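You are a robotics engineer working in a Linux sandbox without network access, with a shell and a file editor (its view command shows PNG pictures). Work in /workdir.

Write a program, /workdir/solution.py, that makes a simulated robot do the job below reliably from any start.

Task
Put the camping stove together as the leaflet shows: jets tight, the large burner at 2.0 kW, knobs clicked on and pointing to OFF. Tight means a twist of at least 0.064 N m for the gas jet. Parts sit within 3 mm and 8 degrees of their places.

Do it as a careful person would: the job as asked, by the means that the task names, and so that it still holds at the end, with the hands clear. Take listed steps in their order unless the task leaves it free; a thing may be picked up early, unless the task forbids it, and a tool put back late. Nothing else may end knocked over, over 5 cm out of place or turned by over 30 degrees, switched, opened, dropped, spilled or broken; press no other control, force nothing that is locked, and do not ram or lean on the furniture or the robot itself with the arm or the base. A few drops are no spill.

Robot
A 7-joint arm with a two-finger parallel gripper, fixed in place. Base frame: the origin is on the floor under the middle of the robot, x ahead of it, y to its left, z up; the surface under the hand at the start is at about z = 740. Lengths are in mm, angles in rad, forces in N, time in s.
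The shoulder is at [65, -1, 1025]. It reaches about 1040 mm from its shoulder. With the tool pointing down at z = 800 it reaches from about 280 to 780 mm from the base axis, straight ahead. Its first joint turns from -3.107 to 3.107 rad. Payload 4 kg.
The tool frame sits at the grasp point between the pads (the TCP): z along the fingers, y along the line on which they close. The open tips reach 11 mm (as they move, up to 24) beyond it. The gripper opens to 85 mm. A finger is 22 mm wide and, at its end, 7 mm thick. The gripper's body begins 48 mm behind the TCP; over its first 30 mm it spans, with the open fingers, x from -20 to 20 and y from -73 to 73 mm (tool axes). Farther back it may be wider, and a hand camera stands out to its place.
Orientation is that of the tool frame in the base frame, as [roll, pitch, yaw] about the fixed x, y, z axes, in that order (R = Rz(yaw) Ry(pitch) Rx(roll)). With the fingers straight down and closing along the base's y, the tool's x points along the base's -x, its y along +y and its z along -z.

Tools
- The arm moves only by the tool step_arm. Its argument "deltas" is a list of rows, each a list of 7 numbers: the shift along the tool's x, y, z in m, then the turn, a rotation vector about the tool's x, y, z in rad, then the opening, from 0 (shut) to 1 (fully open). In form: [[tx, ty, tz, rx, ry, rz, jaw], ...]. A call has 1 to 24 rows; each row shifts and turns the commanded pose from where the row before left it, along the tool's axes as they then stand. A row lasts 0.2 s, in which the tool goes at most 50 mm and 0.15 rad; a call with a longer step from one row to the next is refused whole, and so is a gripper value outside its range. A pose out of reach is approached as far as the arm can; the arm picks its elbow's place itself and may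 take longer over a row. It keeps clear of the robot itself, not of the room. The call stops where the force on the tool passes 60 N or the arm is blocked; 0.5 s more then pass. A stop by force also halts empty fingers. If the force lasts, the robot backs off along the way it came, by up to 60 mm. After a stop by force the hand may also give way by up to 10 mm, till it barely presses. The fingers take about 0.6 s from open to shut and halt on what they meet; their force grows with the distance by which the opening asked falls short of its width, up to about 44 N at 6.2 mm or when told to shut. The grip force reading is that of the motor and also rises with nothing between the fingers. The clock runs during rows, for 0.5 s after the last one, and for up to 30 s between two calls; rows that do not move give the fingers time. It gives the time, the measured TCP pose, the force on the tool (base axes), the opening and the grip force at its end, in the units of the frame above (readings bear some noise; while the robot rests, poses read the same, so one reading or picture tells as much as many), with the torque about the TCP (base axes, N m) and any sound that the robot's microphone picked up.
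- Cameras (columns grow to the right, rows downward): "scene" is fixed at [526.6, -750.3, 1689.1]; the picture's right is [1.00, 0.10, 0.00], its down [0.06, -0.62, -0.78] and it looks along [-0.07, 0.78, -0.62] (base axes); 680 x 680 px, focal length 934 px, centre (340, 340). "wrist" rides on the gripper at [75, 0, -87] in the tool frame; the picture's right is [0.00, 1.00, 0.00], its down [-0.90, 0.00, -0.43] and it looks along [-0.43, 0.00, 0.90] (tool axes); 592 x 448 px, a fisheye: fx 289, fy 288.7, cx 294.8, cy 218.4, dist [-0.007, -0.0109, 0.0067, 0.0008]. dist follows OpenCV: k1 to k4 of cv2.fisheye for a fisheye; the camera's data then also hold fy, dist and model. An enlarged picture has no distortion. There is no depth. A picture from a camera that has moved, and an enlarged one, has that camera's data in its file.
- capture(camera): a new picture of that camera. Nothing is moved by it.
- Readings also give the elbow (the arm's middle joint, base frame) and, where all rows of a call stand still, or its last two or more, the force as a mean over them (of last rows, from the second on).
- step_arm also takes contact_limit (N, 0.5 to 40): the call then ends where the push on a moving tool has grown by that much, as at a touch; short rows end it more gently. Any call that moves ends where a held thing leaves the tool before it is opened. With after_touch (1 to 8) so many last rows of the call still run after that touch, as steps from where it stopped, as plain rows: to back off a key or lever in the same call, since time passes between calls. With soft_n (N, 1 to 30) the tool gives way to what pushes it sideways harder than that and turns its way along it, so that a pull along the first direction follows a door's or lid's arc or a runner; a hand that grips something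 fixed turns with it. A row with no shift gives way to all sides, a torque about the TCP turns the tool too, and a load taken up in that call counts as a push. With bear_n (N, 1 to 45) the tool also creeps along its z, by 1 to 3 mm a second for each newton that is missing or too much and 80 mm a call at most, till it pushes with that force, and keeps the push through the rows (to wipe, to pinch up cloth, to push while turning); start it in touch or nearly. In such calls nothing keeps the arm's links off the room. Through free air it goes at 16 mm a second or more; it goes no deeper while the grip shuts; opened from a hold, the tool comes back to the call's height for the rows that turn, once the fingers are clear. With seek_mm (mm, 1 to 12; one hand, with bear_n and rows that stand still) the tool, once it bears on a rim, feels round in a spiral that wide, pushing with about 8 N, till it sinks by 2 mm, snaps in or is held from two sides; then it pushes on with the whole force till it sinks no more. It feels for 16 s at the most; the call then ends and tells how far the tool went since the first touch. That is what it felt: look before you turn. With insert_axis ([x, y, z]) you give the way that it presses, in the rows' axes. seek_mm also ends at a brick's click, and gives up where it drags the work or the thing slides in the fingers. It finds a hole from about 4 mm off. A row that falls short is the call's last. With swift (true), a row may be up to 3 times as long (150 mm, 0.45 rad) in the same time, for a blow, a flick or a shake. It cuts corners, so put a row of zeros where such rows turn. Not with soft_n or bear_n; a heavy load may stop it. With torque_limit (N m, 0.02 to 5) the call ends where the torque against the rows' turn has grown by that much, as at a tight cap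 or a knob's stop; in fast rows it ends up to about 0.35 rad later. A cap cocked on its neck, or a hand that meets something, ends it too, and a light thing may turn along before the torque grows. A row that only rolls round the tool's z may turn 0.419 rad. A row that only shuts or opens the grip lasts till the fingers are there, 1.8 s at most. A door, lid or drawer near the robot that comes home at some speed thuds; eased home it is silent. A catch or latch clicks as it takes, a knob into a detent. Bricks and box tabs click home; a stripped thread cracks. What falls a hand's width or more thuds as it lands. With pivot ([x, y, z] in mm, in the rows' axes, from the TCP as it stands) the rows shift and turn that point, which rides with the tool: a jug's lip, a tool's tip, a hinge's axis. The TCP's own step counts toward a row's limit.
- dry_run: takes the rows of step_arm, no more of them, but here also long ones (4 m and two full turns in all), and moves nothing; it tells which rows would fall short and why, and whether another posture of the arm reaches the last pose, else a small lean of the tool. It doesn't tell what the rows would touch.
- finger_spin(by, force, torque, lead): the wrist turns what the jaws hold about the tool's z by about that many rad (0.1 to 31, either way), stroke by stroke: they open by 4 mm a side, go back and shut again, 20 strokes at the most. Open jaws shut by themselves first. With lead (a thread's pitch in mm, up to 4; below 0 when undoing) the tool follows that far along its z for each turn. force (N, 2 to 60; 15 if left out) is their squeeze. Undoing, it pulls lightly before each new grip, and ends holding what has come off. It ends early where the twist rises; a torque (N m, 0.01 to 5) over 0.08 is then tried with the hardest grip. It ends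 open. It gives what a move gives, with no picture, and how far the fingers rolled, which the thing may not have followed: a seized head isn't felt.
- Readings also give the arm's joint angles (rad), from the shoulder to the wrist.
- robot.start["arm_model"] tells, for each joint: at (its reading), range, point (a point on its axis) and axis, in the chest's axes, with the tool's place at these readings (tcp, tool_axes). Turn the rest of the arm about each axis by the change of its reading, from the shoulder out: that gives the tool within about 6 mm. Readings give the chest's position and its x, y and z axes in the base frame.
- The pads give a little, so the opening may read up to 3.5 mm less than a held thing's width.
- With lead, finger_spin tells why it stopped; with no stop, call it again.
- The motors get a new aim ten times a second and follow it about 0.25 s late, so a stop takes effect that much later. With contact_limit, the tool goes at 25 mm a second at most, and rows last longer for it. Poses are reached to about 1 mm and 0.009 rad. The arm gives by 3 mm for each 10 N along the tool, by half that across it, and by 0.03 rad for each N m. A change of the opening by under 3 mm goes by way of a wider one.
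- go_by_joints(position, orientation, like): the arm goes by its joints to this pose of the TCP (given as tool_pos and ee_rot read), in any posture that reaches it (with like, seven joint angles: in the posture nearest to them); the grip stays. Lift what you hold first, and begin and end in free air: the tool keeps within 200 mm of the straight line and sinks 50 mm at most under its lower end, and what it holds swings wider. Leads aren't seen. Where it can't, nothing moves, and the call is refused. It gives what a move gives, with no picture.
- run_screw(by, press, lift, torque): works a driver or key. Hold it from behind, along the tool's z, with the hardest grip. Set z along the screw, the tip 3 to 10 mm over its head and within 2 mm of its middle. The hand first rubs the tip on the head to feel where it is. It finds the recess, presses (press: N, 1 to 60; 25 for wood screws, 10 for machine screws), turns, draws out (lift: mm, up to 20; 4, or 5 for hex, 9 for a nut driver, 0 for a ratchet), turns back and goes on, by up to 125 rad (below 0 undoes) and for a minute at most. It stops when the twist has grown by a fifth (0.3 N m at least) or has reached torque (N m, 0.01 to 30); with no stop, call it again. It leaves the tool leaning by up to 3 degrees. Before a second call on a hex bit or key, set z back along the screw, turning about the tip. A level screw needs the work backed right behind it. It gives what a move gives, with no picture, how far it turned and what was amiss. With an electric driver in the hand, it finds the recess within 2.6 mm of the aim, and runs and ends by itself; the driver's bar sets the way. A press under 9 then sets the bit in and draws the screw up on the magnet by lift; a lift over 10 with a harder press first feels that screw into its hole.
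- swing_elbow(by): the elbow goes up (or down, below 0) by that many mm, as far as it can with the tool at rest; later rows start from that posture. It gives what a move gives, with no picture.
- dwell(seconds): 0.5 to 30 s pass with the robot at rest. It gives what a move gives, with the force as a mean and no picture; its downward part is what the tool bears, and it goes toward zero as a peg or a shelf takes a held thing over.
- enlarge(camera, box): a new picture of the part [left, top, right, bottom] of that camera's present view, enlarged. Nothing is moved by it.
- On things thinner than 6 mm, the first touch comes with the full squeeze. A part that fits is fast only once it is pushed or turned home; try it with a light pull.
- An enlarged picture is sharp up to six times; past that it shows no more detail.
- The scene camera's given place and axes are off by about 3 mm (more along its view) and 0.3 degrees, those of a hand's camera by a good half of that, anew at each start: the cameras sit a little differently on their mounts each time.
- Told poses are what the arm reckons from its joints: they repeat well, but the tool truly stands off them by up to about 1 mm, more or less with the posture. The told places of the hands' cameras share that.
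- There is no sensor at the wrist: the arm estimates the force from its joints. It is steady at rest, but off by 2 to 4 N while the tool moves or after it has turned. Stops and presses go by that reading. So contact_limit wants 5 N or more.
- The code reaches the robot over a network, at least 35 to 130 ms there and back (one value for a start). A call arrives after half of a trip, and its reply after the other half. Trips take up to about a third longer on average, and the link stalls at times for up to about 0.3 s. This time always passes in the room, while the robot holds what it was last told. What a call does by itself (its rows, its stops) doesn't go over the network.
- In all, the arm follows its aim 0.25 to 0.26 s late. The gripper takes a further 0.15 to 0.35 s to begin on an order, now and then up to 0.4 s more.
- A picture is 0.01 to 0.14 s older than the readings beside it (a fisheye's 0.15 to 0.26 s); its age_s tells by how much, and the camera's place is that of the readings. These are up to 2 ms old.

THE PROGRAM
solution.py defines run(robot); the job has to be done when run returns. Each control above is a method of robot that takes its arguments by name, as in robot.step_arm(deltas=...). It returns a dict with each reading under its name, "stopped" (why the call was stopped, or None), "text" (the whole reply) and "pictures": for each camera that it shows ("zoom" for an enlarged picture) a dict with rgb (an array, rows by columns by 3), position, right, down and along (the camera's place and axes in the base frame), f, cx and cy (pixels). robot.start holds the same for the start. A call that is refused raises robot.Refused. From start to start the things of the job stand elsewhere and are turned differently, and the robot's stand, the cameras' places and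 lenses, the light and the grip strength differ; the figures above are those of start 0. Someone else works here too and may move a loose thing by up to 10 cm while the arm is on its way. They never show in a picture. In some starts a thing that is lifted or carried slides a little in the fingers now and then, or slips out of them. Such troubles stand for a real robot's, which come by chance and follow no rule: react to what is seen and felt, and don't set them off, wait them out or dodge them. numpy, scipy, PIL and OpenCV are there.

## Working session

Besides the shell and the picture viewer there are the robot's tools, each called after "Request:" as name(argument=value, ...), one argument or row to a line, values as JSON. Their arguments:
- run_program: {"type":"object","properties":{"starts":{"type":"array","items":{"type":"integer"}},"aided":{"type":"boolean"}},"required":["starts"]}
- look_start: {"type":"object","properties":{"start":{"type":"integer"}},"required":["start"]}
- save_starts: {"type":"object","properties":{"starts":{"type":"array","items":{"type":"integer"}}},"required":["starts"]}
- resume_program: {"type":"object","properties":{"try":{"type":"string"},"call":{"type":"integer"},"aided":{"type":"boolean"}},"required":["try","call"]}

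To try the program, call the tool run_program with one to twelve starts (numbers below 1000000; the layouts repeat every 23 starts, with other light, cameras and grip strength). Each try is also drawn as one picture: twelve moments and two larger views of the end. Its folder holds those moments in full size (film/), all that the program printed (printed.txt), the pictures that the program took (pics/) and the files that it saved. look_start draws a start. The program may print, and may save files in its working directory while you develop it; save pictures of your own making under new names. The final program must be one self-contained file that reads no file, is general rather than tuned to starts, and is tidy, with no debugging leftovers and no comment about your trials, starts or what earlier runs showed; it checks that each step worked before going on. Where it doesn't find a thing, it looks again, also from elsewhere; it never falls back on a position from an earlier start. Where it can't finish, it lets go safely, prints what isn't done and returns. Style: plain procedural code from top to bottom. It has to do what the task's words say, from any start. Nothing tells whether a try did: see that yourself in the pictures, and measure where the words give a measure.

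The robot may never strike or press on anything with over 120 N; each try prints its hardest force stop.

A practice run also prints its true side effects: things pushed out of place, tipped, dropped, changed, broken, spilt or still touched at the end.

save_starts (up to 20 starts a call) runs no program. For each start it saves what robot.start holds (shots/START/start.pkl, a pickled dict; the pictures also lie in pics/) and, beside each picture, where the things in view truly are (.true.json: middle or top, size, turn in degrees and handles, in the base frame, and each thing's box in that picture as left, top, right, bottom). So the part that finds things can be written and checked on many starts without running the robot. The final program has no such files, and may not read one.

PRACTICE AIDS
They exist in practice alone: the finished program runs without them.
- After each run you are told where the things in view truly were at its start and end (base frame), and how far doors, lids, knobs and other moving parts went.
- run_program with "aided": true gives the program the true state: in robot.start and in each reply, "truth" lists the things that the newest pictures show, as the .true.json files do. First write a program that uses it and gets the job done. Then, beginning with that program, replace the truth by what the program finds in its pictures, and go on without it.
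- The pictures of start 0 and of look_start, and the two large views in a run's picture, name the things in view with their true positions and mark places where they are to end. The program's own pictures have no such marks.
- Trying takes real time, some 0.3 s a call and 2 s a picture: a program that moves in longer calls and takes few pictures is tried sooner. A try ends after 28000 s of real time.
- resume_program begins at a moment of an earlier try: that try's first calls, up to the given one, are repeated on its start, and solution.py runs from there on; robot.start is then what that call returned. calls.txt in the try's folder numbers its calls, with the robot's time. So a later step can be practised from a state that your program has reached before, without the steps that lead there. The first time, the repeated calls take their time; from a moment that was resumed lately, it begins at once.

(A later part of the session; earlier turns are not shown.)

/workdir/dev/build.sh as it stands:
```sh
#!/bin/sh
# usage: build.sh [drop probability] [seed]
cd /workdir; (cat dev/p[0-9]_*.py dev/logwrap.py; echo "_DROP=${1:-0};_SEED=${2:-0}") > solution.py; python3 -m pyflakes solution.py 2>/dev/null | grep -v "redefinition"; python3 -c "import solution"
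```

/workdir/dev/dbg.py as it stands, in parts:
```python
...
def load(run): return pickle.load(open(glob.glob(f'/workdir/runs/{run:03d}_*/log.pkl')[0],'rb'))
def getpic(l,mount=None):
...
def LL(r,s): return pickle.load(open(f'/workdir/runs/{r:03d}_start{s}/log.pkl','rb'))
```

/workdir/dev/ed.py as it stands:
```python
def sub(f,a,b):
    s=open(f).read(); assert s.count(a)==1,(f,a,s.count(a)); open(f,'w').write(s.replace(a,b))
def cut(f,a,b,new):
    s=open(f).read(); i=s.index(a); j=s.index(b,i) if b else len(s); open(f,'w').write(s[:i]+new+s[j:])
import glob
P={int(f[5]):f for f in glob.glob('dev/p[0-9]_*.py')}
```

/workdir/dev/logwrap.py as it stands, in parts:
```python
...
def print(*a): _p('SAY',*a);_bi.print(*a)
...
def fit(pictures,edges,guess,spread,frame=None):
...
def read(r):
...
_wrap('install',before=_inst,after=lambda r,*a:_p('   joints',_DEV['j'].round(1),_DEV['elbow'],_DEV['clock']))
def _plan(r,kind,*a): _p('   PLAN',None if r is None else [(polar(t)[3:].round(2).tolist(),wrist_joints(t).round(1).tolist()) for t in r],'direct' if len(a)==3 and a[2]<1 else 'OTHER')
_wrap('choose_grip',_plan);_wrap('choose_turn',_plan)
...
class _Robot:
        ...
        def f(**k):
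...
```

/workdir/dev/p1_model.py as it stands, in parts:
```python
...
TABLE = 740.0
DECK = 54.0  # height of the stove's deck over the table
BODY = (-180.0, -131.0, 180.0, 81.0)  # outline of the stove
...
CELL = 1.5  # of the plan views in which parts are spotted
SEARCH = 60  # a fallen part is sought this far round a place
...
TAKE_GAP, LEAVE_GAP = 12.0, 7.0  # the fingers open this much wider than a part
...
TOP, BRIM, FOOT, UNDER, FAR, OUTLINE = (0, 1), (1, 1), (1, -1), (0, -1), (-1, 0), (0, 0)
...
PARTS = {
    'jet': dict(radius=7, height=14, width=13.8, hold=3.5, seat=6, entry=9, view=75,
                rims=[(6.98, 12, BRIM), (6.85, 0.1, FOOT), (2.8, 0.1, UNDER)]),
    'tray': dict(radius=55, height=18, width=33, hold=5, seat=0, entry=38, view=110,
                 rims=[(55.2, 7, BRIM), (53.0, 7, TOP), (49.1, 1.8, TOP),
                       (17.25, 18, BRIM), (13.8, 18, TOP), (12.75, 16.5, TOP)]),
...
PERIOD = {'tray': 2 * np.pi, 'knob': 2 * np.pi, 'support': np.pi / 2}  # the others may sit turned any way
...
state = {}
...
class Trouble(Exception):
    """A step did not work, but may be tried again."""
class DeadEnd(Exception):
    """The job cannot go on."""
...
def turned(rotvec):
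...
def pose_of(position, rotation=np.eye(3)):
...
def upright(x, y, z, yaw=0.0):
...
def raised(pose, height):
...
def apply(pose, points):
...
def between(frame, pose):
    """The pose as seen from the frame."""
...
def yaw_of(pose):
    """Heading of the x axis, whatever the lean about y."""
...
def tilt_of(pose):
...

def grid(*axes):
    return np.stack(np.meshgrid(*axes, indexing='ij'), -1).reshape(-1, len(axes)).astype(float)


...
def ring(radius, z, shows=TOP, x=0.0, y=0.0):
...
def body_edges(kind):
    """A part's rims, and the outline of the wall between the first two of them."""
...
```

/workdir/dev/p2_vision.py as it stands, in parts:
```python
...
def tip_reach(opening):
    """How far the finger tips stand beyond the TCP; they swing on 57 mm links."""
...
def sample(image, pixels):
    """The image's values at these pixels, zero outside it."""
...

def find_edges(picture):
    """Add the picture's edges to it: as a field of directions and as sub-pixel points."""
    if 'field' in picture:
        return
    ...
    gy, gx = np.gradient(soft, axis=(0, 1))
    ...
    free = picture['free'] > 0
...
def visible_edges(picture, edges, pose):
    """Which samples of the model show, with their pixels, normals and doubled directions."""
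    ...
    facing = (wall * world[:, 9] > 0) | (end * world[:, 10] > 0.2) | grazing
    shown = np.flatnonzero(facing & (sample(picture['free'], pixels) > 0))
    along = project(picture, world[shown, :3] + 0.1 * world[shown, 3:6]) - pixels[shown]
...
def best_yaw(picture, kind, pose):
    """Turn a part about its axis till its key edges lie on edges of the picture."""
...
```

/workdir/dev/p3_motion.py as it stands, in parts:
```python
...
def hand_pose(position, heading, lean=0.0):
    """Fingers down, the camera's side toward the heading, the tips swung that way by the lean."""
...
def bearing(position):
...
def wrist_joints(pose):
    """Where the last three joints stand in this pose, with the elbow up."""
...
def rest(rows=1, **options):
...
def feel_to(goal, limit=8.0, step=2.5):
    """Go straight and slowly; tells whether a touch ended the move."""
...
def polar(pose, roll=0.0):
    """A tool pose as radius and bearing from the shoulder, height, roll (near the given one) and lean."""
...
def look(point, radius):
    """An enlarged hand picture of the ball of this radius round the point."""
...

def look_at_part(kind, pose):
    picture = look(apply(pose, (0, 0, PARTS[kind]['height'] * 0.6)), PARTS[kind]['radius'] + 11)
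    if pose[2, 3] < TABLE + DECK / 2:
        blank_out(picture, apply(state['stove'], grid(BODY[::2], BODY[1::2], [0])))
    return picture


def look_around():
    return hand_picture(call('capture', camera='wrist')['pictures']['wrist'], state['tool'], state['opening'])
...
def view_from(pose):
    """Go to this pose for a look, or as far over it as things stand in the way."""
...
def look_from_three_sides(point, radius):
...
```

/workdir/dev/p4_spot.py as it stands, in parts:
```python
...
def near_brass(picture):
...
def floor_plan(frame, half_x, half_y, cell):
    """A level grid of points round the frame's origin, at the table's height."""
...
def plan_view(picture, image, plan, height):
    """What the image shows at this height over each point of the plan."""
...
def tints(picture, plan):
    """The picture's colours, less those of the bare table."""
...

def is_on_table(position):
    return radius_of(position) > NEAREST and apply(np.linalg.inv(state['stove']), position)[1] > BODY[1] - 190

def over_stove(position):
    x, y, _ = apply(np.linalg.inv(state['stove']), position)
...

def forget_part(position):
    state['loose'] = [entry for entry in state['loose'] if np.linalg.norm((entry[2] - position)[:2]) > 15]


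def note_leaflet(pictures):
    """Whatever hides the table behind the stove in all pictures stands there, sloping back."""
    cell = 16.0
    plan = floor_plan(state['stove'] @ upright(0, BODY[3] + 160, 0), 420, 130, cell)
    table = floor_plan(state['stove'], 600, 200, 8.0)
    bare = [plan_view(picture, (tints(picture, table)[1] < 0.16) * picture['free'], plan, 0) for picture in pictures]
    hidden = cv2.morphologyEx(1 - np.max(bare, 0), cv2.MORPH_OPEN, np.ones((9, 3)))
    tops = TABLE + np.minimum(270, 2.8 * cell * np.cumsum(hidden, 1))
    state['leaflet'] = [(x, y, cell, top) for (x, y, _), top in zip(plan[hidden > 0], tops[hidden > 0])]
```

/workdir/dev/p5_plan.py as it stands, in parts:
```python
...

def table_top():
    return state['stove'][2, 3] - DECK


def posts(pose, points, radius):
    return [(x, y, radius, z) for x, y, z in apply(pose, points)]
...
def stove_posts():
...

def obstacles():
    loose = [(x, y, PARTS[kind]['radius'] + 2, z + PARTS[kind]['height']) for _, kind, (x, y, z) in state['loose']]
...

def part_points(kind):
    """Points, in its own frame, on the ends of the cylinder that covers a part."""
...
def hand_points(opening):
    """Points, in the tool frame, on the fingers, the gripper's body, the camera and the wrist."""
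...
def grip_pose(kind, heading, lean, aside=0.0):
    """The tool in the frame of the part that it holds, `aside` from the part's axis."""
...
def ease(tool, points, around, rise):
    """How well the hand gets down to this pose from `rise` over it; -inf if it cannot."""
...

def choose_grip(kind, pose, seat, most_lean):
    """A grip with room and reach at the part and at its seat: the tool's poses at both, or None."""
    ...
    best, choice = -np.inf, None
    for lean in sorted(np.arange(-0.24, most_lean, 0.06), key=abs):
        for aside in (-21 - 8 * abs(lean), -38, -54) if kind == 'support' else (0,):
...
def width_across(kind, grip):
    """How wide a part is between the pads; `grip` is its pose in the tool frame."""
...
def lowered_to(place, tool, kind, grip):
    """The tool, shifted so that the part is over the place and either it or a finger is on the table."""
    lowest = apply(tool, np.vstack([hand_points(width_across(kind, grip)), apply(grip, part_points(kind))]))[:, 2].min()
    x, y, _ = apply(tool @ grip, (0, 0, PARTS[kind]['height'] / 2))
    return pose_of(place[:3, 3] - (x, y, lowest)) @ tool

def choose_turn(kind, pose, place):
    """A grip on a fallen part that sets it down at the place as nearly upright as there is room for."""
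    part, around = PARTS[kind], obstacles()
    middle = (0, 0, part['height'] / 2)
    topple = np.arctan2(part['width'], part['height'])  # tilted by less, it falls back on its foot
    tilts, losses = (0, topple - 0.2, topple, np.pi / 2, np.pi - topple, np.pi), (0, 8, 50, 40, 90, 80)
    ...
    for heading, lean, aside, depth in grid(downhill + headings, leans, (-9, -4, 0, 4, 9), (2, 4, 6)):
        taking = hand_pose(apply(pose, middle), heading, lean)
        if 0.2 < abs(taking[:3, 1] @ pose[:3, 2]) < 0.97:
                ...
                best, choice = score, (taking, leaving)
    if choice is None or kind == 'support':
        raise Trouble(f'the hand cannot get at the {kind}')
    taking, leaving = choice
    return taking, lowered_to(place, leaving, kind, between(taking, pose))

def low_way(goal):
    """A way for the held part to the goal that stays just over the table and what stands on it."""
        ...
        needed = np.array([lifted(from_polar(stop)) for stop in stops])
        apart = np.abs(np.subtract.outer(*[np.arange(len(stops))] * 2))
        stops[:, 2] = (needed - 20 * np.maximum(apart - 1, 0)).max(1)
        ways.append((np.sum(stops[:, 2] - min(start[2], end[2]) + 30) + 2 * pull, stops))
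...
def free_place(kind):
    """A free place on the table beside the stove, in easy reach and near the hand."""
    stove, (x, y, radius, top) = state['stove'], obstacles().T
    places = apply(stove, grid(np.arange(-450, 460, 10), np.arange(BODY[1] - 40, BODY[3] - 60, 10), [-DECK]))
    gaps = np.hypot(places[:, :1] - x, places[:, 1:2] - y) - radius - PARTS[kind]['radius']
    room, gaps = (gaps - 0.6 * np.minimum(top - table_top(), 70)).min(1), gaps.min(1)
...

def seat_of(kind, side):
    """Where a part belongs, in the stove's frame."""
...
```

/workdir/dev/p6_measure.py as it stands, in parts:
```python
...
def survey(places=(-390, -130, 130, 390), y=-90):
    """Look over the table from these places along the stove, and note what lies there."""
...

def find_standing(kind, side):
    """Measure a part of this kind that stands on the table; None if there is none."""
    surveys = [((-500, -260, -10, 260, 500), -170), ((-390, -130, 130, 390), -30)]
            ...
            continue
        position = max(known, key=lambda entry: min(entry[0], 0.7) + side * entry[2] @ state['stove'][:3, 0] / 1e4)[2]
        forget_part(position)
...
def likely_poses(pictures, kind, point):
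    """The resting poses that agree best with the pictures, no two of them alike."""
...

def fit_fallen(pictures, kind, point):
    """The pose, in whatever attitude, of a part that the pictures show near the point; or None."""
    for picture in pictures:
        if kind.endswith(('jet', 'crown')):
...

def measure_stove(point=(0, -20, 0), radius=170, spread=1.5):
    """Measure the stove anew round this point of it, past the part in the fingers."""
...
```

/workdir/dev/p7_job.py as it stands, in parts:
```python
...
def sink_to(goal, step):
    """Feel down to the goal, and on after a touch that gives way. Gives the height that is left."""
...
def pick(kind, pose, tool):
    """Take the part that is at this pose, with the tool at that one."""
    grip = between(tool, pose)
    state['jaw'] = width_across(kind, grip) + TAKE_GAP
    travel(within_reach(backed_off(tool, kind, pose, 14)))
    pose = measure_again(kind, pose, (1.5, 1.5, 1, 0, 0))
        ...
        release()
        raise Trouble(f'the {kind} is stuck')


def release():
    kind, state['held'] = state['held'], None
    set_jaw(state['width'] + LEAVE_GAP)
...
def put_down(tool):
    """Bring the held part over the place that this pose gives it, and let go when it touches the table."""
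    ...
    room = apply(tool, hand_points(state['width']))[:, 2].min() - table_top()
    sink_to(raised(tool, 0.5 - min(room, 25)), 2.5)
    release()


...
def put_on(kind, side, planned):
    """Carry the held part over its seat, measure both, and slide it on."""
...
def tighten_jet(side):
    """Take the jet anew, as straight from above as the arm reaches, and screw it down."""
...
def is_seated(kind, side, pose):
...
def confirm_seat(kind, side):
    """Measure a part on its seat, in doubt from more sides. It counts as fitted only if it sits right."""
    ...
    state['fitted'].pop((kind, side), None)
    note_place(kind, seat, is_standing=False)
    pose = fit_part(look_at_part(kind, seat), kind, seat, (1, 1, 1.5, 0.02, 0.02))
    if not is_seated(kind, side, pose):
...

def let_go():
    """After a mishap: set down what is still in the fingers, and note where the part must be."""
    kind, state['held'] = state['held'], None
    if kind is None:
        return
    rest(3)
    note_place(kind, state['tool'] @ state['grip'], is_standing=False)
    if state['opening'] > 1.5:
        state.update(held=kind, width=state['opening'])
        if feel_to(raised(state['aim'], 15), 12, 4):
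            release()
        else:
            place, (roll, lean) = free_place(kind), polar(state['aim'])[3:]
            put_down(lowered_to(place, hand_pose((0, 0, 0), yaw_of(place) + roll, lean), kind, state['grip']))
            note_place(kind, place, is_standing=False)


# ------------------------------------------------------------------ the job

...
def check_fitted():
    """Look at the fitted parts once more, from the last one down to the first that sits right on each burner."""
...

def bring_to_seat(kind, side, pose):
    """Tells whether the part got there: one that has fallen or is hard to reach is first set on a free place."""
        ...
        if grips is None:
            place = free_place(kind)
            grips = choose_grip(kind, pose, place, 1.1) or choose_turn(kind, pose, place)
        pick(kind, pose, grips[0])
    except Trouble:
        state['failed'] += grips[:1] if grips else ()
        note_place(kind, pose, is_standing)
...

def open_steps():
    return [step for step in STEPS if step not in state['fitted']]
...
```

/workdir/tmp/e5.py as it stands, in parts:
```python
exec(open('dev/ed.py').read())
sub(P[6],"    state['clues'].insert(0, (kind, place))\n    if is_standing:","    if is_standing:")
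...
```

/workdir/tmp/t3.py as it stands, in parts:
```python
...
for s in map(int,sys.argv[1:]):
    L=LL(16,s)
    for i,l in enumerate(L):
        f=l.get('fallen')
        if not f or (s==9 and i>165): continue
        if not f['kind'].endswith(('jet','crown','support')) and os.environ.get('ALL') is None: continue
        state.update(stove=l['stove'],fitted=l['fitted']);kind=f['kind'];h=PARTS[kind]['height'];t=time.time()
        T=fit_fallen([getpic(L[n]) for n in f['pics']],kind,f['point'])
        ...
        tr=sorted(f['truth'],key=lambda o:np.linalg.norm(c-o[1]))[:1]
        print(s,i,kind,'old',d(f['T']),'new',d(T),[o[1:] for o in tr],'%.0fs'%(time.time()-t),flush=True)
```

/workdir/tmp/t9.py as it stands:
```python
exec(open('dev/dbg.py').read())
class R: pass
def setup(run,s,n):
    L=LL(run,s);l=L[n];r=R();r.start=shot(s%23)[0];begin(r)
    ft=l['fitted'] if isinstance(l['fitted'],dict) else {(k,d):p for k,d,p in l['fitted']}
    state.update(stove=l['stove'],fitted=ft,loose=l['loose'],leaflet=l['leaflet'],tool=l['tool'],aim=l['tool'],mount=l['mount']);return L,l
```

View /workdir/tmp/a.png

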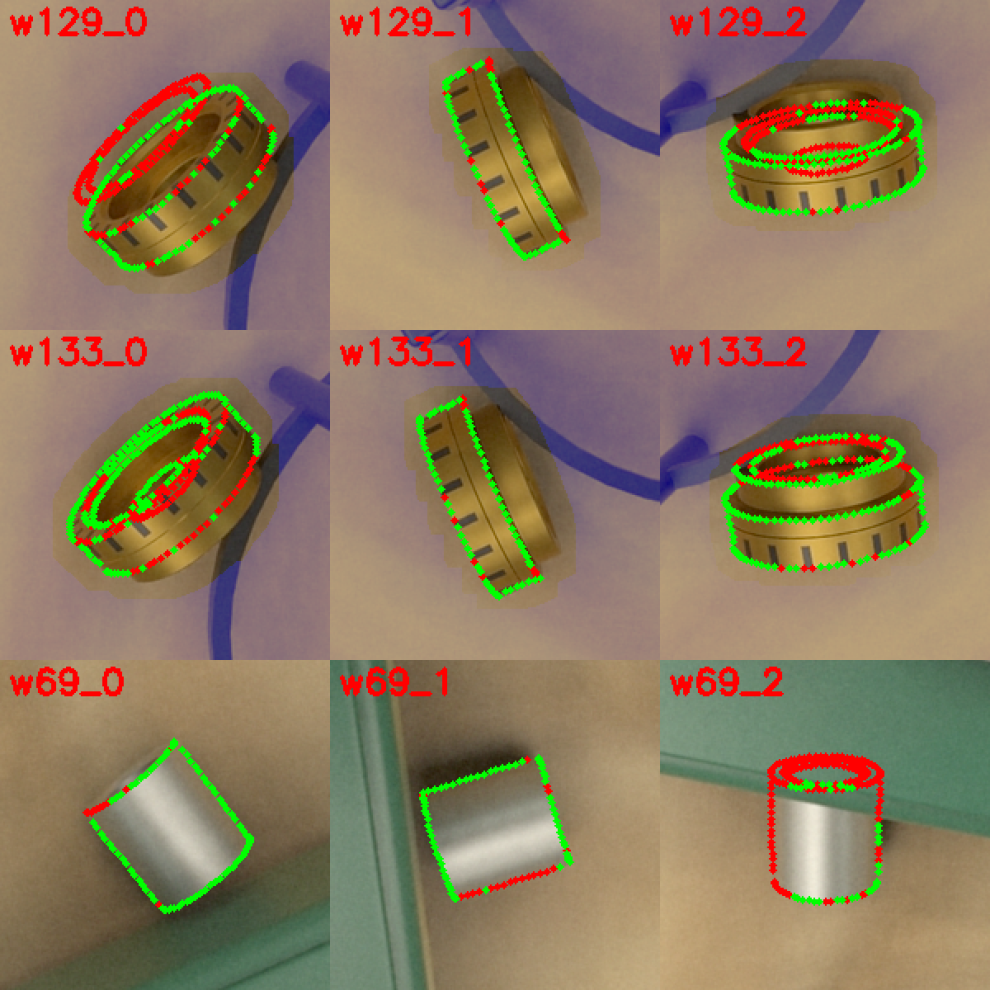

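```bash
cd /workdir && mkdir -p dev/old/v18 && cp dev/p[0-9]_*.py dev/logwrap.py dev/old/v18/ && cat > tmp/e6.py <<'E'
exec(open('dev/ed.py').read())
sub(P[1],"def grid(*axes):",'''def flipped(pose, height):
    """The pose, turned over about a point of its z axis."""
    return pose @ pose_of((0, 0, 2 * height), turned([np.pi, 0, 0]))


def middle_of(kind, pose):
    return apply(pose, (0, 0, PARTS[kind]['height'] / 2))


def apart(here, there):
    """The distance of two points as seen from above."""
    return np.linalg.norm((here - there)[..., :2], axis=-1)


def grid(*axes):''')
sub(P[5],"        apart = np.abs(","        between_stops = np.abs(")
sub(P[5],"np.maximum(apart - 1, 0)","np.maximum(between_stops - 1, 0)")
cut(P[4],"def over_stove(","def forget_part","")
sub(P[2],"def find_edges(",'''def over_stove(points):
    x, y, _ = np.moveaxis(apply(np.linalg.inv(state['stove']), points), -1, 0)
    return (BODY[0] < x) & (x < BODY[2]) & (BODY[1] < y) & (y < BODY[3])


def behind_stove(picture, points):
    """Which of these points the stove's deck hides."""
    sight, depth = picture['camera'][:3, 3] - points, TABLE + DECK - points[..., 2]
    return (depth > 8) & over_stove(points + sight * (depth / np.maximum(sight[..., 2], 1))[..., None])


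def find_edges(''')
sub(P[2],"facing & (sample(picture['free'], pixels) > 0))","facing & (sample(picture['free'], pixels) > 0) & ~behind_stove(picture, world[:, :3]))")
cut(P[3],"def look_at_part(","def look_around",'''def look_at_part(kind, pose):
    return look(apply(pose, (0, 0, PARTS[kind]['height'] * 0.6)), PARTS[kind]['radius'] + 11)


''')
cut(P[4],"def forget_part(","def note_leaflet",'''def forget_part(position):
    state['loose'] = [entry for entry in state['loose'] if apart(entry[2], position) > 15]


def note_place(kind, pose):
    """Remember where a part is, so that it is sought there first."""
    place = np.array([*middle_of(kind, pose)[:2], TABLE])
    forget_part(place)
    state['fallen'].pop(kind, None)
    if stands_on_table(pose):
        state['loose'].append((1.0, kind, place))
    else:
        state['fallen'][kind] = place


def stands_on_table(pose):
    return tilt_of(pose) < 0.06 and pose[2, 3] < table_top() + 4


def spot_strays(picture):
    """Places on the table where something lies that is no known part."""
    plan = floor_plan(pose_of(picture['camera'][:3, 3]), 260, 260, CELL)
    light, blue, green = tints(picture, plan)
    foreign = picture['free'] * ((np.abs(blue) > 0.22) & (green < 0.3) & (light > -2.4))
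    covered = plan_view(picture, foreign, plan, 4) * plan_view(picture, foreign, plan, 12) * ~behind_stove(picture, plan)
    for _, kind, position in state['loose']:
        covered[apart(plan, position) < PARTS[kind]['radius'] + 3] = 0
    middles = cv2.connectedComponentsWithStats(cv2.erode(covered, np.ones((6, 6))))[3][1:]
    return [plan[row, column] for column, row in middles.astype(int)]


''')
sub(P[4],"def is_on_table(position):",'''def table_top():
    return state['stove'][2, 3] - DECK


def is_on_table(position):''')
cut(P[5],"def table_top(","def posts(","")
cut(P[5],"def obstacles(","def part_points",'''def obstacles(but=None):
    """All that stands on the table, but for the part at this place."""
    loose = [(there, PARTS[kind]['radius'], PARTS[kind]['height']) for _, kind, there in state['loose']]
    loose += [(there, PARTS[kind]['radius'], 2 * PARTS[kind]['radius']) for kind, there in state['fallen'].items()]
    return np.array(stove_posts() + state['leaflet'] + [(*there[:2], radius + 2, TABLE + height)
                    for there, radius, height in loose if but is None or apart(there, but) > 15])


''')
sub(P[5],"def choose_grip(kind, pose, seat, most_lean):","def choose_grip(kind, pose, seat, least_lean, most_lean):")
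sub(P[5],'''or None."""
    part, around = PARTS[kind], obstacles()''','''or None."""
    part, around = PARTS[kind], obstacles(but=middle_of(kind, pose))''')
sub(P[5],"np.arange(-0.24, most_lean, 0.06)","np.arange(least_lean, most_lean, 0.06)")
sub(P[5],'''there is room for."""
    part, around = PARTS[kind], obstacles()
    middle = (0, 0, part['height'] / 2)
''','''there is room for, or None."""
    part, around = PARTS[kind], obstacles(but=middle_of(kind, pose))
''')
sub(P[5],"hand_pose(apply(pose, middle), heading, lean)","hand_pose(middle_of(kind, pose), heading, lean)")
sub(P[5],'''    if choice is None or kind == 'support':
        raise Trouble(f'the hand cannot get at the {kind}')
''','''    if choice is None:
        return None
''')
sub(P[5],"apply(tool @ grip, (0, 0, PARTS[kind]['height'] / 2))","middle_of(kind, tool @ grip)")
sub(P[5],"def seat_of(",'''def choose_detour(kind, pose):
    """The tool's poses that take a part and set it on a free place, or None."""
    place, grips = free_place(kind), None
    for turn in (0, 0.5, -0.5):
        grips = grips or choose_grip(kind, pose, place @ upright(0, 0, 0, turn), -0.9, 1.25)
    return grips if grips or kind == 'support' else choose_turn(kind, pose, place)


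def seat_of(''')
# measuring
sub(P[6],'''def find_standing(kind, side):
    """Measure a part of this kind that stands on the table; None if there is none."""''','''def find_standing(kind, toward):
    """Measure a part of this kind that stands on the table, near this point if possible; or None."""''')
sub(P[6],"+ side * entry[2] @ state['stove'][:3, 0] / 1e4)[2]","- apart(entry[2], toward) / 1e4)[2]")
cut(P[6],"def fit_fallen(","def measure_stove",'''def settle(pictures, kind, guess):
    """Fit a part near a resting pose. Gives the evidence for it, the pose and the picture that shows it best."""
    part, edges = PARTS[kind], body_edges(kind)
    tip = min(0.1, 3 / part['radius'])
    pose, _ = fit(pictures, edges, guess, (1.5, 1.5, 2, tip, tip, 0), guess @ upright(0, 0, part['height'] / 2))
    shares = np.array([fit([picture], edges, pose, (0.4, 0.4, 0.4, 0, 0, 0))[1] for picture in pictures])
    evidence = (shares - 0.55) @ [len(visible_edges(picture, edges, pose)[0]) for picture in pictures]
    for (other, _), seat in state['fitted'].items():
        if other == kind and np.linalg.norm(middle_of(kind, pose) - middle_of(kind, state['stove'] @ seat)) < 14:
            evidence = -np.inf
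    return evidence, pose, pictures[np.argmax(shares)]


def fit_fallen(pictures, kind, point):
    """The pose, in whatever attitude, of a part that the pictures show near the point; or None."""
    pictures = sorted(pictures, key=lambda each: behind_stove(each, ring(SEARCH, TABLE, TOP, *point[:2])[:, :3]).sum())
    for picture in pictures:
        if kind.endswith(('jet', 'crown')):
            picture['free'] &= near_brass(picture)
        find_edges(picture)
    (_, high, _), (_, low, _) = PARTS[kind]['rims'][:2]
    found = [settle(pictures, kind, guess) for guess in likely_poses(pictures, kind, point)]
    for _, pose, _ in sorted(found, key=lambda entry: -entry[0])[:3]:
        guesses = [pose] if kind in ('tray', 'support') else [pose, flipped(pose, (high + low) / 2)]
        found += [settle(pictures, kind, guess) for guess in guesses]
    evidence, pose, picture = max(found, key=lambda entry: entry[0])
    if evidence < 5:
        return None
    if kind == 'tube' and pose[2, 2] < 0:  # both of its ends are alike
        pose = flipped(pose, PARTS[kind]['height'] / 2)
    return best_yaw(picture, kind, pose)


def find_fallen(kind, place):
    point = np.array([*place[:2], table_top() + DECK * over_stove(place) + 10])
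    return fit_fallen(look_from_three_sides(point, SEARCH + PARTS[kind]['radius'] + 10), kind, point)


def search_widely(kind):
    """Look for a fallen part wherever something unknown lies or one of its kind has been, and then round about."""
    clues = [place for other, place in state['clues'] if other == kind] + [state['stove'][:3, 3]]
    strays = [place for picture in survey((-500, -260, 0, 260, 500), -130) for place in spot_strays(picture)]
    shifts = sorted(grid(*[1.8 * SEARCH * np.arange(-2, 3)] * 2, [0]), key=np.linalg.norm)
    places = sorted(strays, key=lambda place: apart(place, clues[0]))[:8] + clues
    searched = []
    for place in places + [clue + shift for clue in clues[:2] for shift in shifts]:
        is_new = all(apart(place, other) > SEARCH / 2 for other in searched)
        if is_new and is_on_table(place) and between(state['stove'], pose_of(place))[1, 3] < BODY[3] + 20:
            searched.append(place)
            pose = find_fallen(kind, place)
            if pose is not None:
                return pose
    raise DeadEnd(f'no loose {kind} was found')


def locate(kind, toward):
    """The pose of a loose part of this kind: of one that has fallen, else of one toward this point."""
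    pose = None
    if kind in state['fallen']:
        state['clues'].insert(0, (kind, state['fallen'][kind]))
        pose = find_fallen(kind, state['fallen'][kind])
    pose = find_standing(kind, toward) if pose is None else pose
    pose = search_widely(kind) if pose is None else pose
    note_place(kind, pose)
    return pose


''')
# handling
sub(P[7],"    grip = between(tool, pose)\n    state['jaw']","    grip = between(tool, pose)\n    state['failed'].append(tool)\n    state['jaw']")
sub(P[7],'''        raise Trouble(f'the {kind} is stuck')
''','''        raise Trouble(f'the {kind} is stuck')
    state['failed'].pop()
    state['fallen'].pop(kind, None)
    forget_part(middle_of(kind, pose))
''')
sub(P[7],'''    sink_to(raised(tool, 0.5 - min(room, 25)), 2.5)
''','''    sink_to(raised(tool, 0.5 - min(room, 25)), 2.5)
    note_place(state['held'], state['tool'] @ state['grip'])
''')
sub(P[7],"    note_place(kind, seat, is_standing=False)\n    pose = fit_part","    note_place(kind, seat)\n    pose = fit_part")
cut(P[7],"def let_go(","# ------------------------------------------------------------------ the job",'''def let_go():
    """After a mishap: set down what is still in the fingers, and note where the part must be."""
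    kind, state['held'] = state['held'], None
    if kind is None:
        return
    rest(3)
    place = state['tool'] @ state['grip']
    if state['opening'] > 1.5:
        state.update(held=kind, width=state['opening'])
        if feel_to(raised(state['aim'], 15), 12, 4):
            release()
        else:
            place, (roll, lean) = free_place(kind), polar(state['aim'])[3:]
            put_down(lowered_to(place, hand_pose((0, 0, 0), yaw_of(place) + roll, lean), kind, state['grip']))
    state['fallen'][kind] = middle_of(kind, place)


''')
cut(P[7],"def bring_to_seat(","def open_steps",'''def set_aside(kind, pose):
    """Set a part on a free place. If the hand cannot get at it, move its nearest neighbour instead."""
    grips, middle = choose_detour(kind, pose), middle_of(kind, pose)
    near = [(apart(there, middle) - PARTS[other]['radius'], other, there)
            for _, other, there in state['loose'] if 15 < apart(there, middle) < PARTS[other]['radius'] + 90]
    if grips is None and near:
        _, kind, there = min(near, key=lambda entry: entry[0])
        pose = find_standing(kind, there)
        grips = None if pose is None else choose_detour(kind, pose)
    if grips is None:
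        raise Trouble(f'the hand cannot get at the {kind}')
    pick(kind, pose, grips[0])
    put_down(grips[1])


def install(kind, side):
    """Fit a part. One that has fallen or is hard to reach is only set aside for now."""
    pose = locate(kind, apply(state['stove'], (side * 5000, 0, 0)))
    seat = state['stove'] @ seat_of(kind, side)
    if is_seated(kind, side, raised(pose, -1)):
        view_from(hand_pose(apply(seat, (0, 0, PARTS[kind]['height'] + 45)), bearing(seat[:3, 3])))
    else:
        grips = stands_on_table(pose) and choose_grip(kind, pose, seat, -0.24, 0.25 if kind in ('jet', 'knob') else 0.7)
        if not grips:
            set_aside(kind, pose)
            if over_stove(pose[:3, 3]):
                check_fitted()
            return
        pick(kind, pose, grips[0])
        put_on(kind, side, grips[1])
        note_place(kind, seat)
        release()
    if kind == 'jet':
        tighten_jet(side)
    if not confirm_seat(kind, side):
        raise Trouble(f'the {kind} does not sit right')


''')
sub('dev/logwrap.py',"len(a)==3 and a[2]<1","len(a)==4 and a[3]<1")
E
python3 tmp/e6.py && sh dev/build.sh 0 && cat > tmp/t11.py <<'E'
exec(open('tmp/t9.py').read())
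for run,s,n in ((18,12,158),(16,9,147)):
    L,l=setup(run,s,n);T=pickle.load(open(f'tmp/T{s}.pkl','rb'));note_place('support',T);t=time.time();g=choose_detour('support',T)
    print(g and [(polar(x)[3:],wrist_joints(x)) for x in g],time.time()-t)
for run,s,a,b in ((18,17,78,87),(18,9,70,85),(18,2,5,9),(18,0,5,9)):
    L,l=setup(run,s,b)
    for k in range(a,b):
        if L[k]['raw'].get('model')=='fisheye':
            p=getpic(L[k]);print(s,k,apply(np.linalg.inv(state['stove']),p['camera'][:3,3]).round(),[apply(np.linalg.inv(state['stove']),x)[:2].round().astype(int).tolist() for x in spot_strays(p)])
E
python3 tmp/t11.py
```

```text
None 0.8097543716430664
[(array([ 0.26, -0.01]), array([-0.42,  1.7 ,  0.45])), (array([-1.65,  0.54]), array([ 0.54,  1.2 , -2.19]))] 0.29969167709350586
17 78 [-500. -172.  330.] [[-361, -341]]
17 79 [-260. -170.  331.] [[-182, -349], [-315, 7]]
17 80 [ -10. -170.  331.] [[-12, -390], [26, -473], [25, -468], [32, -457], [-10, 184]]
17 81 [ 260. -170.  331.] [[184, -354]]
17 82 [ 499. -171.  331.] [[359, -337]]
17 83 [382. -50. 330.] [[292, -296]]
17 84 [129. -30. 330.] [[112, -313], [32, -285], [23, 203], [82, 227], [159, 258], [140, 228]]
17 85 [-130.  -30.  329.] [[-96, -364], [-126, -300], [-32, -286], [-317, 3], [-142, 246], [-12, 193], [-47, 224]]
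17 86 [-365.  -82.  330.] [[-274, -309], [-315, 8]]
9 70 [-322. -212.  171.] [[-236, -315]]
9 72 [-500. -172.  329.] [[-333, -311]]
9 73 [-260. -171.  330.] [[-165, -335]]
9 74 [ -10. -171.  331.] [[8, -457], [14, -322]]
9 75 [ 259. -170.  331.] [[199, -336], [193, -21]]
9 76 [ 500. -170.  330.] [[376, -329]]
9 77 [389. -30. 331.] [[311, -284], [191, -24]]
9 78 [129. -31. 331.] [[129, -387], [131, -370], [56, -282], [145, -298], [200, -23], [19, 227], [62, 250]]
9 79 [-131.  -29.  330.] [[-63, -330], [-96, -288], [-9, -272], [-133, 263], [-211, 260], [-199, 266], [-45, 225], [-21, 225]]
9 80 [-372.  -59.  330.] [[-261, -290], [-310, 224]]
9 81 [ -85. -255.  172.] [[-5, -424], [-58, -338]]
9 83 [-270. -260.  171.] [[-195, -355]]
2 5 [390. -91. 330.] [[313, -335]]
2 6 [130. -90. 330.] [[130, -383], [83, -366], [84, -331], [26, -279], [33, 170], [72, 212], [128, 166], [181, 194], [126, 218], [126, 264]]
2 7 [-130.  -90.  329.] [[-69, -339], [-158, 200], [-39, 167], [-75, 210]]
2 8 [-366. -122.  330.] [[-247, -333]]
0 5 [-389.  -90.  330.] [[-276, -303]]
0 6 [-129.  -90.  330.] [[-132, -457], [-134, -446], [-134, -438], [-65, -387], [-100, -316], [-50, -376], [-38, -365], [-14, -342], [37, -208], [-104, 208]]
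0 7 [130. -90. 331.] [[98, -420], [64, -388], [49, -362], [35, -362], [15, -344], [43, -323], [46, -339], [115, -393], [126, -323], [103, -379], [59, -282], [36, -207], [19, 161], [52, 159], [114, 206], [57, 199]]
0 8 [390. -90. 331.] [[282, -313]]
```

```bash
cd /workdir && cat > tmp/e7.py <<'E'
exec(open('dev/ed.py').read())
cut(P[5],"def choose_turn(","def low_way",'''def holds_on(kind, pose, headings, leans):
    """Tool poses that take hold of a fallen part, each with a mark for its firmness."""
    if kind == 'support':
        for heading, lean, aside in grid(np.arange(4) * PERIOD[kind], leans, (-28, -44)):
            yield pose @ grip_pose(kind, heading, lean, aside), 0.06 * aside
        return
    downhill = np.arctan2(pose[1, 2], pose[0, 2])
    for heading, lean, aside, depth in grid(downhill + headings, leans, (-9, -4, 0, 4, 9), (2, 4, 6)):
        tool = hand_pose(middle_of(kind, pose), heading, lean)
        if not 0.2 < abs(tool[:3, 1] @ pose[:3, 2]) < 0.97:
            reach = tip_reach(width_across(kind, between(tool, pose)))
            yield tool @ pose_of((aside, 0, depth - reach)), 0.5 * depth - 0.05 * aside ** 2


def choose_turn(kind, pose, place):
    """A grip on a fallen part that sets it down at the place as nearly upright as there is room for, or None."""
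    part, around = PARTS[kind], obstacles(but=middle_of(kind, pose))
    topple = np.arctan2(2 * part['radius'], part['height'])  # tilted by less, it falls back on its foot
    tilts, losses = (0, topple - 0.2, topple, np.pi / 2, np.pi - topple, np.pi), (0, 8, 50, 40, 90, 80)
    leans, headings = np.arange(-0.9, 1.15, 0.1), np.radians(np.arange(0, 360, 30))
    points = hand_points(part['width'] + LEAVE_GAP)
    ends = []
    for lean in leans:
        tips = place[:3, 3] + (0, 0, max(1 + 11 * abs(np.sin(lean)), part['radius'] - 6))
        tools = [hand_pose(tips, yaw_of(place) + heading, lean) @ pose_of((0, 0, -24)) for heading in headings]
        ends.append(max(((ease(tool, points, around, 30), tool) for tool in tools), key=lambda end: end[0]))
    best, choice = -np.inf, None
    for taking, firmness in holds_on(kind, pose, headings, leans):
        grip = between(taking, pose)
        here = ease(taking, hand_points(width_across(kind, grip) + TAKE_GAP), around, 30) + firmness
        for there, leaving in ends:
            score = here + there - np.interp(tilt_of(leaving @ grip), tilts, losses)
            if score > best:
                best, choice = score, (taking, lowered_to(place, leaving, kind, grip))
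    return choice


''')
cut(P[5],"    place, grips = free_place(kind), None\n","def seat_of",'''    place = free_place(kind)
    return choose_grip(kind, pose, place, -0.6, 1.1) or choose_turn(kind, pose, place)


''')
cut(P[4],"    middles = cv2.connected","def note_leaflet",'''    _, _, stats, middles = cv2.connectedComponentsWithStats(cv2.erode(covered, np.ones((6, 6))))
    is_small = stats[:, 2:4].max(1) * CELL < 120
    return [plan[row, column] for column, row in middles[is_small].astype(int)]


''')
cut(P[6],"def search_widely(","def locate",'''def search_widely(kind):
    """Look for a fallen part wherever something unknown lies or one of its kind has been, and then round about."""
    clues = [place for other, place in state['clues'] if other == kind] + [state['stove'][:3, 3]]
    strays = [place for picture in survey((-500, -260, 0, 260, 500), -130) for place in spot_strays(picture)]
    shifts = sorted(grid(*[1.8 * SEARCH * np.arange(-2, 3)] * 2, [0]), key=np.linalg.norm)
    places = sorted(strays + clues, key=lambda place: apart(place, clues[0]))
    searched = []
    for place in places + [clue + shift for clue in clues[:2] for shift in shifts]:
        is_new = all(apart(place, other) > SEARCH / 2 for other in searched)
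        if is_new and is_on_table(place) and between(state['stove'], pose_of(place))[1, 3] < BODY[3] + 20:
            searched.append(place)
            pose = find_fallen(kind, place)
            if pose is not None:
                return pose
    raise DeadEnd(f'no loose {kind} was found')


''')
sub('tmp/t3.py',"L=LL(16,s)","L=LL(int(os.environ['RUN']),s)")
sub('tmp/t3.py',"state.update(stove=l['stove'],fitted=l['fitted'])","state.update(stove=l['stove'],fitted=l['fitted'] if isinstance(l['fitted'],dict) else {(k,d):p for k,d,p in l['fitted']})")
sub('tmp/t3.py',"if not f or (s==9 and i>165): continue","if not f or (f['T'] is None and min([np.abs(f['point']-o[1])[:2].max() for o in f['truth']]+[999])>70 and i%4): continue")
sub('tmp/t3.py',"        print(s,i,kind,","        if (T is None)!=(f['T'] is None) or T is not None and (np.linalg.norm(c-tr[0][1])>3.2 or abs(d(T)[1]-tr[0][2])>4): print(s,i,kind,")
E
python3 tmp/e7.py && sh dev/build.sh 0 && python3 tmp/t11.py | head -12;  (RUN=16 ALL=1 python3 tmp/t3.py 21 8 9 11 14 16 > tmp/o1 2>&1; echo done >> tmp/o1) & (cd /workdir; sleep 8; RUN=18 ALL=1 python3 tmp/t3.py 17 9 0 2 5 8 10 > tmp/o2 2>&1; echo done >> tmp/o2) ; wait; cat /workdir/tmp/o1 /workdir/tmp/o2
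```

```text
[(array([0.31, 0.36]), array([-0.6 ,  1.31,  0.59])), (array([1.62, 0.7 ]), array([-0.65,  1.45,  2.11]))] 0.6356809139251709
[(array([ 0.26, -0.01]), array([-0.42,  1.7 ,  0.45])), (array([1.65, 0.54]), array([-0.54,  1.2 ,  2.19]))] 0.252704381942749
17 78 [-500. -172.  330.] []
17 79 [-260. -170.  331.] [[-315, 7]]
17 80 [ -10. -170.  331.] [[26, -473], [25, -468], [32, -457], [-10, 184]]
17 81 [ 260. -170.  331.] []
17 82 [ 499. -171.  331.] []
17 83 [382. -50. 330.] [[292, -296]]
17 84 [129. -30. 330.] [[112, -313], [32, -285], [23, 203], [82, 227], [140, 228]]
17 85 [-130.  -30.  329.] [[-96, -364], [-126, -300], [-32, -286], [-317, 3], [-12, 193], [-47, 224]]
17 86 [-365.  -82.  330.] [[-274, -309], [-315, 8]]
9 70 [-322. -212.  171.] [[-236, -315]]
Still running in the background as job /tmp/bash_jobs.1000/d558b4ee8a92 (pid 4728).
```

```bash
cd /workdir && cat tmp/o1 tmp/o2; cat > tmp/t12.py <<'E'
exec(open('tmp/t9.py').read())
L,l=setup(18,17,129);T=l['fallen']['T'];note_place('small crown',T);m=middle_of('small crown',T)
print(choose_detour('small crown',T),[(k,p,apart(p,m)) for _,k,p in state['loose'] if apart(p,m)<170])
sp=[p for _,k,p in state['loose'] if k=='support' and apart(p,m)<170][0];forget_part(sp)
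g=choose_detour('support',upright(*sp,np.radians(-32+45)));print(g and [(between(state['stove'],x)[:3,3],polar(x)[3:]) for x in g])
g=choose_detour('small crown',T);print(g and [(between(state['stove'],x)[:3,3],polar(x)[3:]) for x in g],np.degrees(tilt_of(g[1]@between(g[0],T))))
E
python3 tmp/t12.py
```

```text
21 22 jet old None new ([353.0, 589.0, 801.0], 90) [((354.0, 589.0, 801.0), 90)] 12s
21 55 jet old None new ([352.0, 587.0, 802.0], 90) [((353.0, 587.0, 801.0), 90)] 13s
9 63 tube old ([506.0, 195.0, 753.0], 1) new ([506.0, 195.0, 753.0], 0) [((506.0, 196.0, 753.0), 180)] 24s
9 147 support old None new ([599.0, 389.0, 797.0], 41) [((599.0, 390.0, 798.0), 40)] 43s
9 159 support old None new ([599.0, 389.0, 797.0], 41) [((599.0, 390.0, 798.0), 40)] 43s
14 69 tube old ([121.0, 552.0, 753.0], 2) new ([121.0, 553.0, 754.0], 3) [((122.0, 551.0, 753.0), 180)] 19s
done
17 101 small crown old None new ([281.0, 722.0, 759.0], 90) [((281.0, 722.0, 759.0), 90)] 17s
17 133 small crown old None new ([281.0, 723.0, 758.0], 90) [((281.0, 722.0, 759.0), 90)] 21s
17 145 small crown old None new ([281.0, 722.0, 759.0], 90) [((281.0, 722.0, 759.0), 90)] 20s
9 69 tube old None new ([538.0, 336.0, 752.0], 89) [((537.0, 336.0, 752.0), 90)] 19s
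9 87 tube old None new ([538.0, 336.0, 752.0], 90) [((537.0, 336.0, 752.0), 90)] 20s
9 191 tube old ([511.0, 188.0, 753.0], 0) new ([511.0, 188.0, 753.0], 0) [((511.0, 189.0, 753.0), 180)] 19s
done
None [('large cap', array([128.53, 765.44, 740.  ]), np.float64(158.59710184276693)), ('support', array([347.02, 769.78, 740.  ]), np.float64(81.1821604892573))]
[(array([-275.35,   74.64,   28.4 ]), array([0.6 , 0.36])), (array([-303.84, -173.59,   28.74]), array([0.  , 0.36]))]
[(array([-324.42,   -5.81,  -26.86]), array([ 1.95, -0.91])), (array([-287.81, -103.86,  -26.41]), array([-1.76,  0.66]))] 0.0
```

```bash
cd /workdir && cat > tmp/e8.py <<'E'
exec(open('dev/ed.py').read())
sub(P[5],'''    places = apply(stove, grid(np.arange(-450, 460, 10), np.arange(BODY[1] - 40, BODY[3] - 60, 10), [-DECK]))
''','''    front = BODY[1] - 57 + PARTS[kind]['radius']
    places = apply(stove, grid(np.arange(-450, 460, 10), np.arange(front, BODY[3] - 60, 10), [-DECK]))
''')
sub(P[7],"        pose = find_standing(kind, there)\n","        note_place(kind, pose_of(there))\n        pose = find_standing(kind, there)\n")
E
python3 tmp/e8.py && sh dev/build.sh 0.35 5
```

```text
(no output)
```

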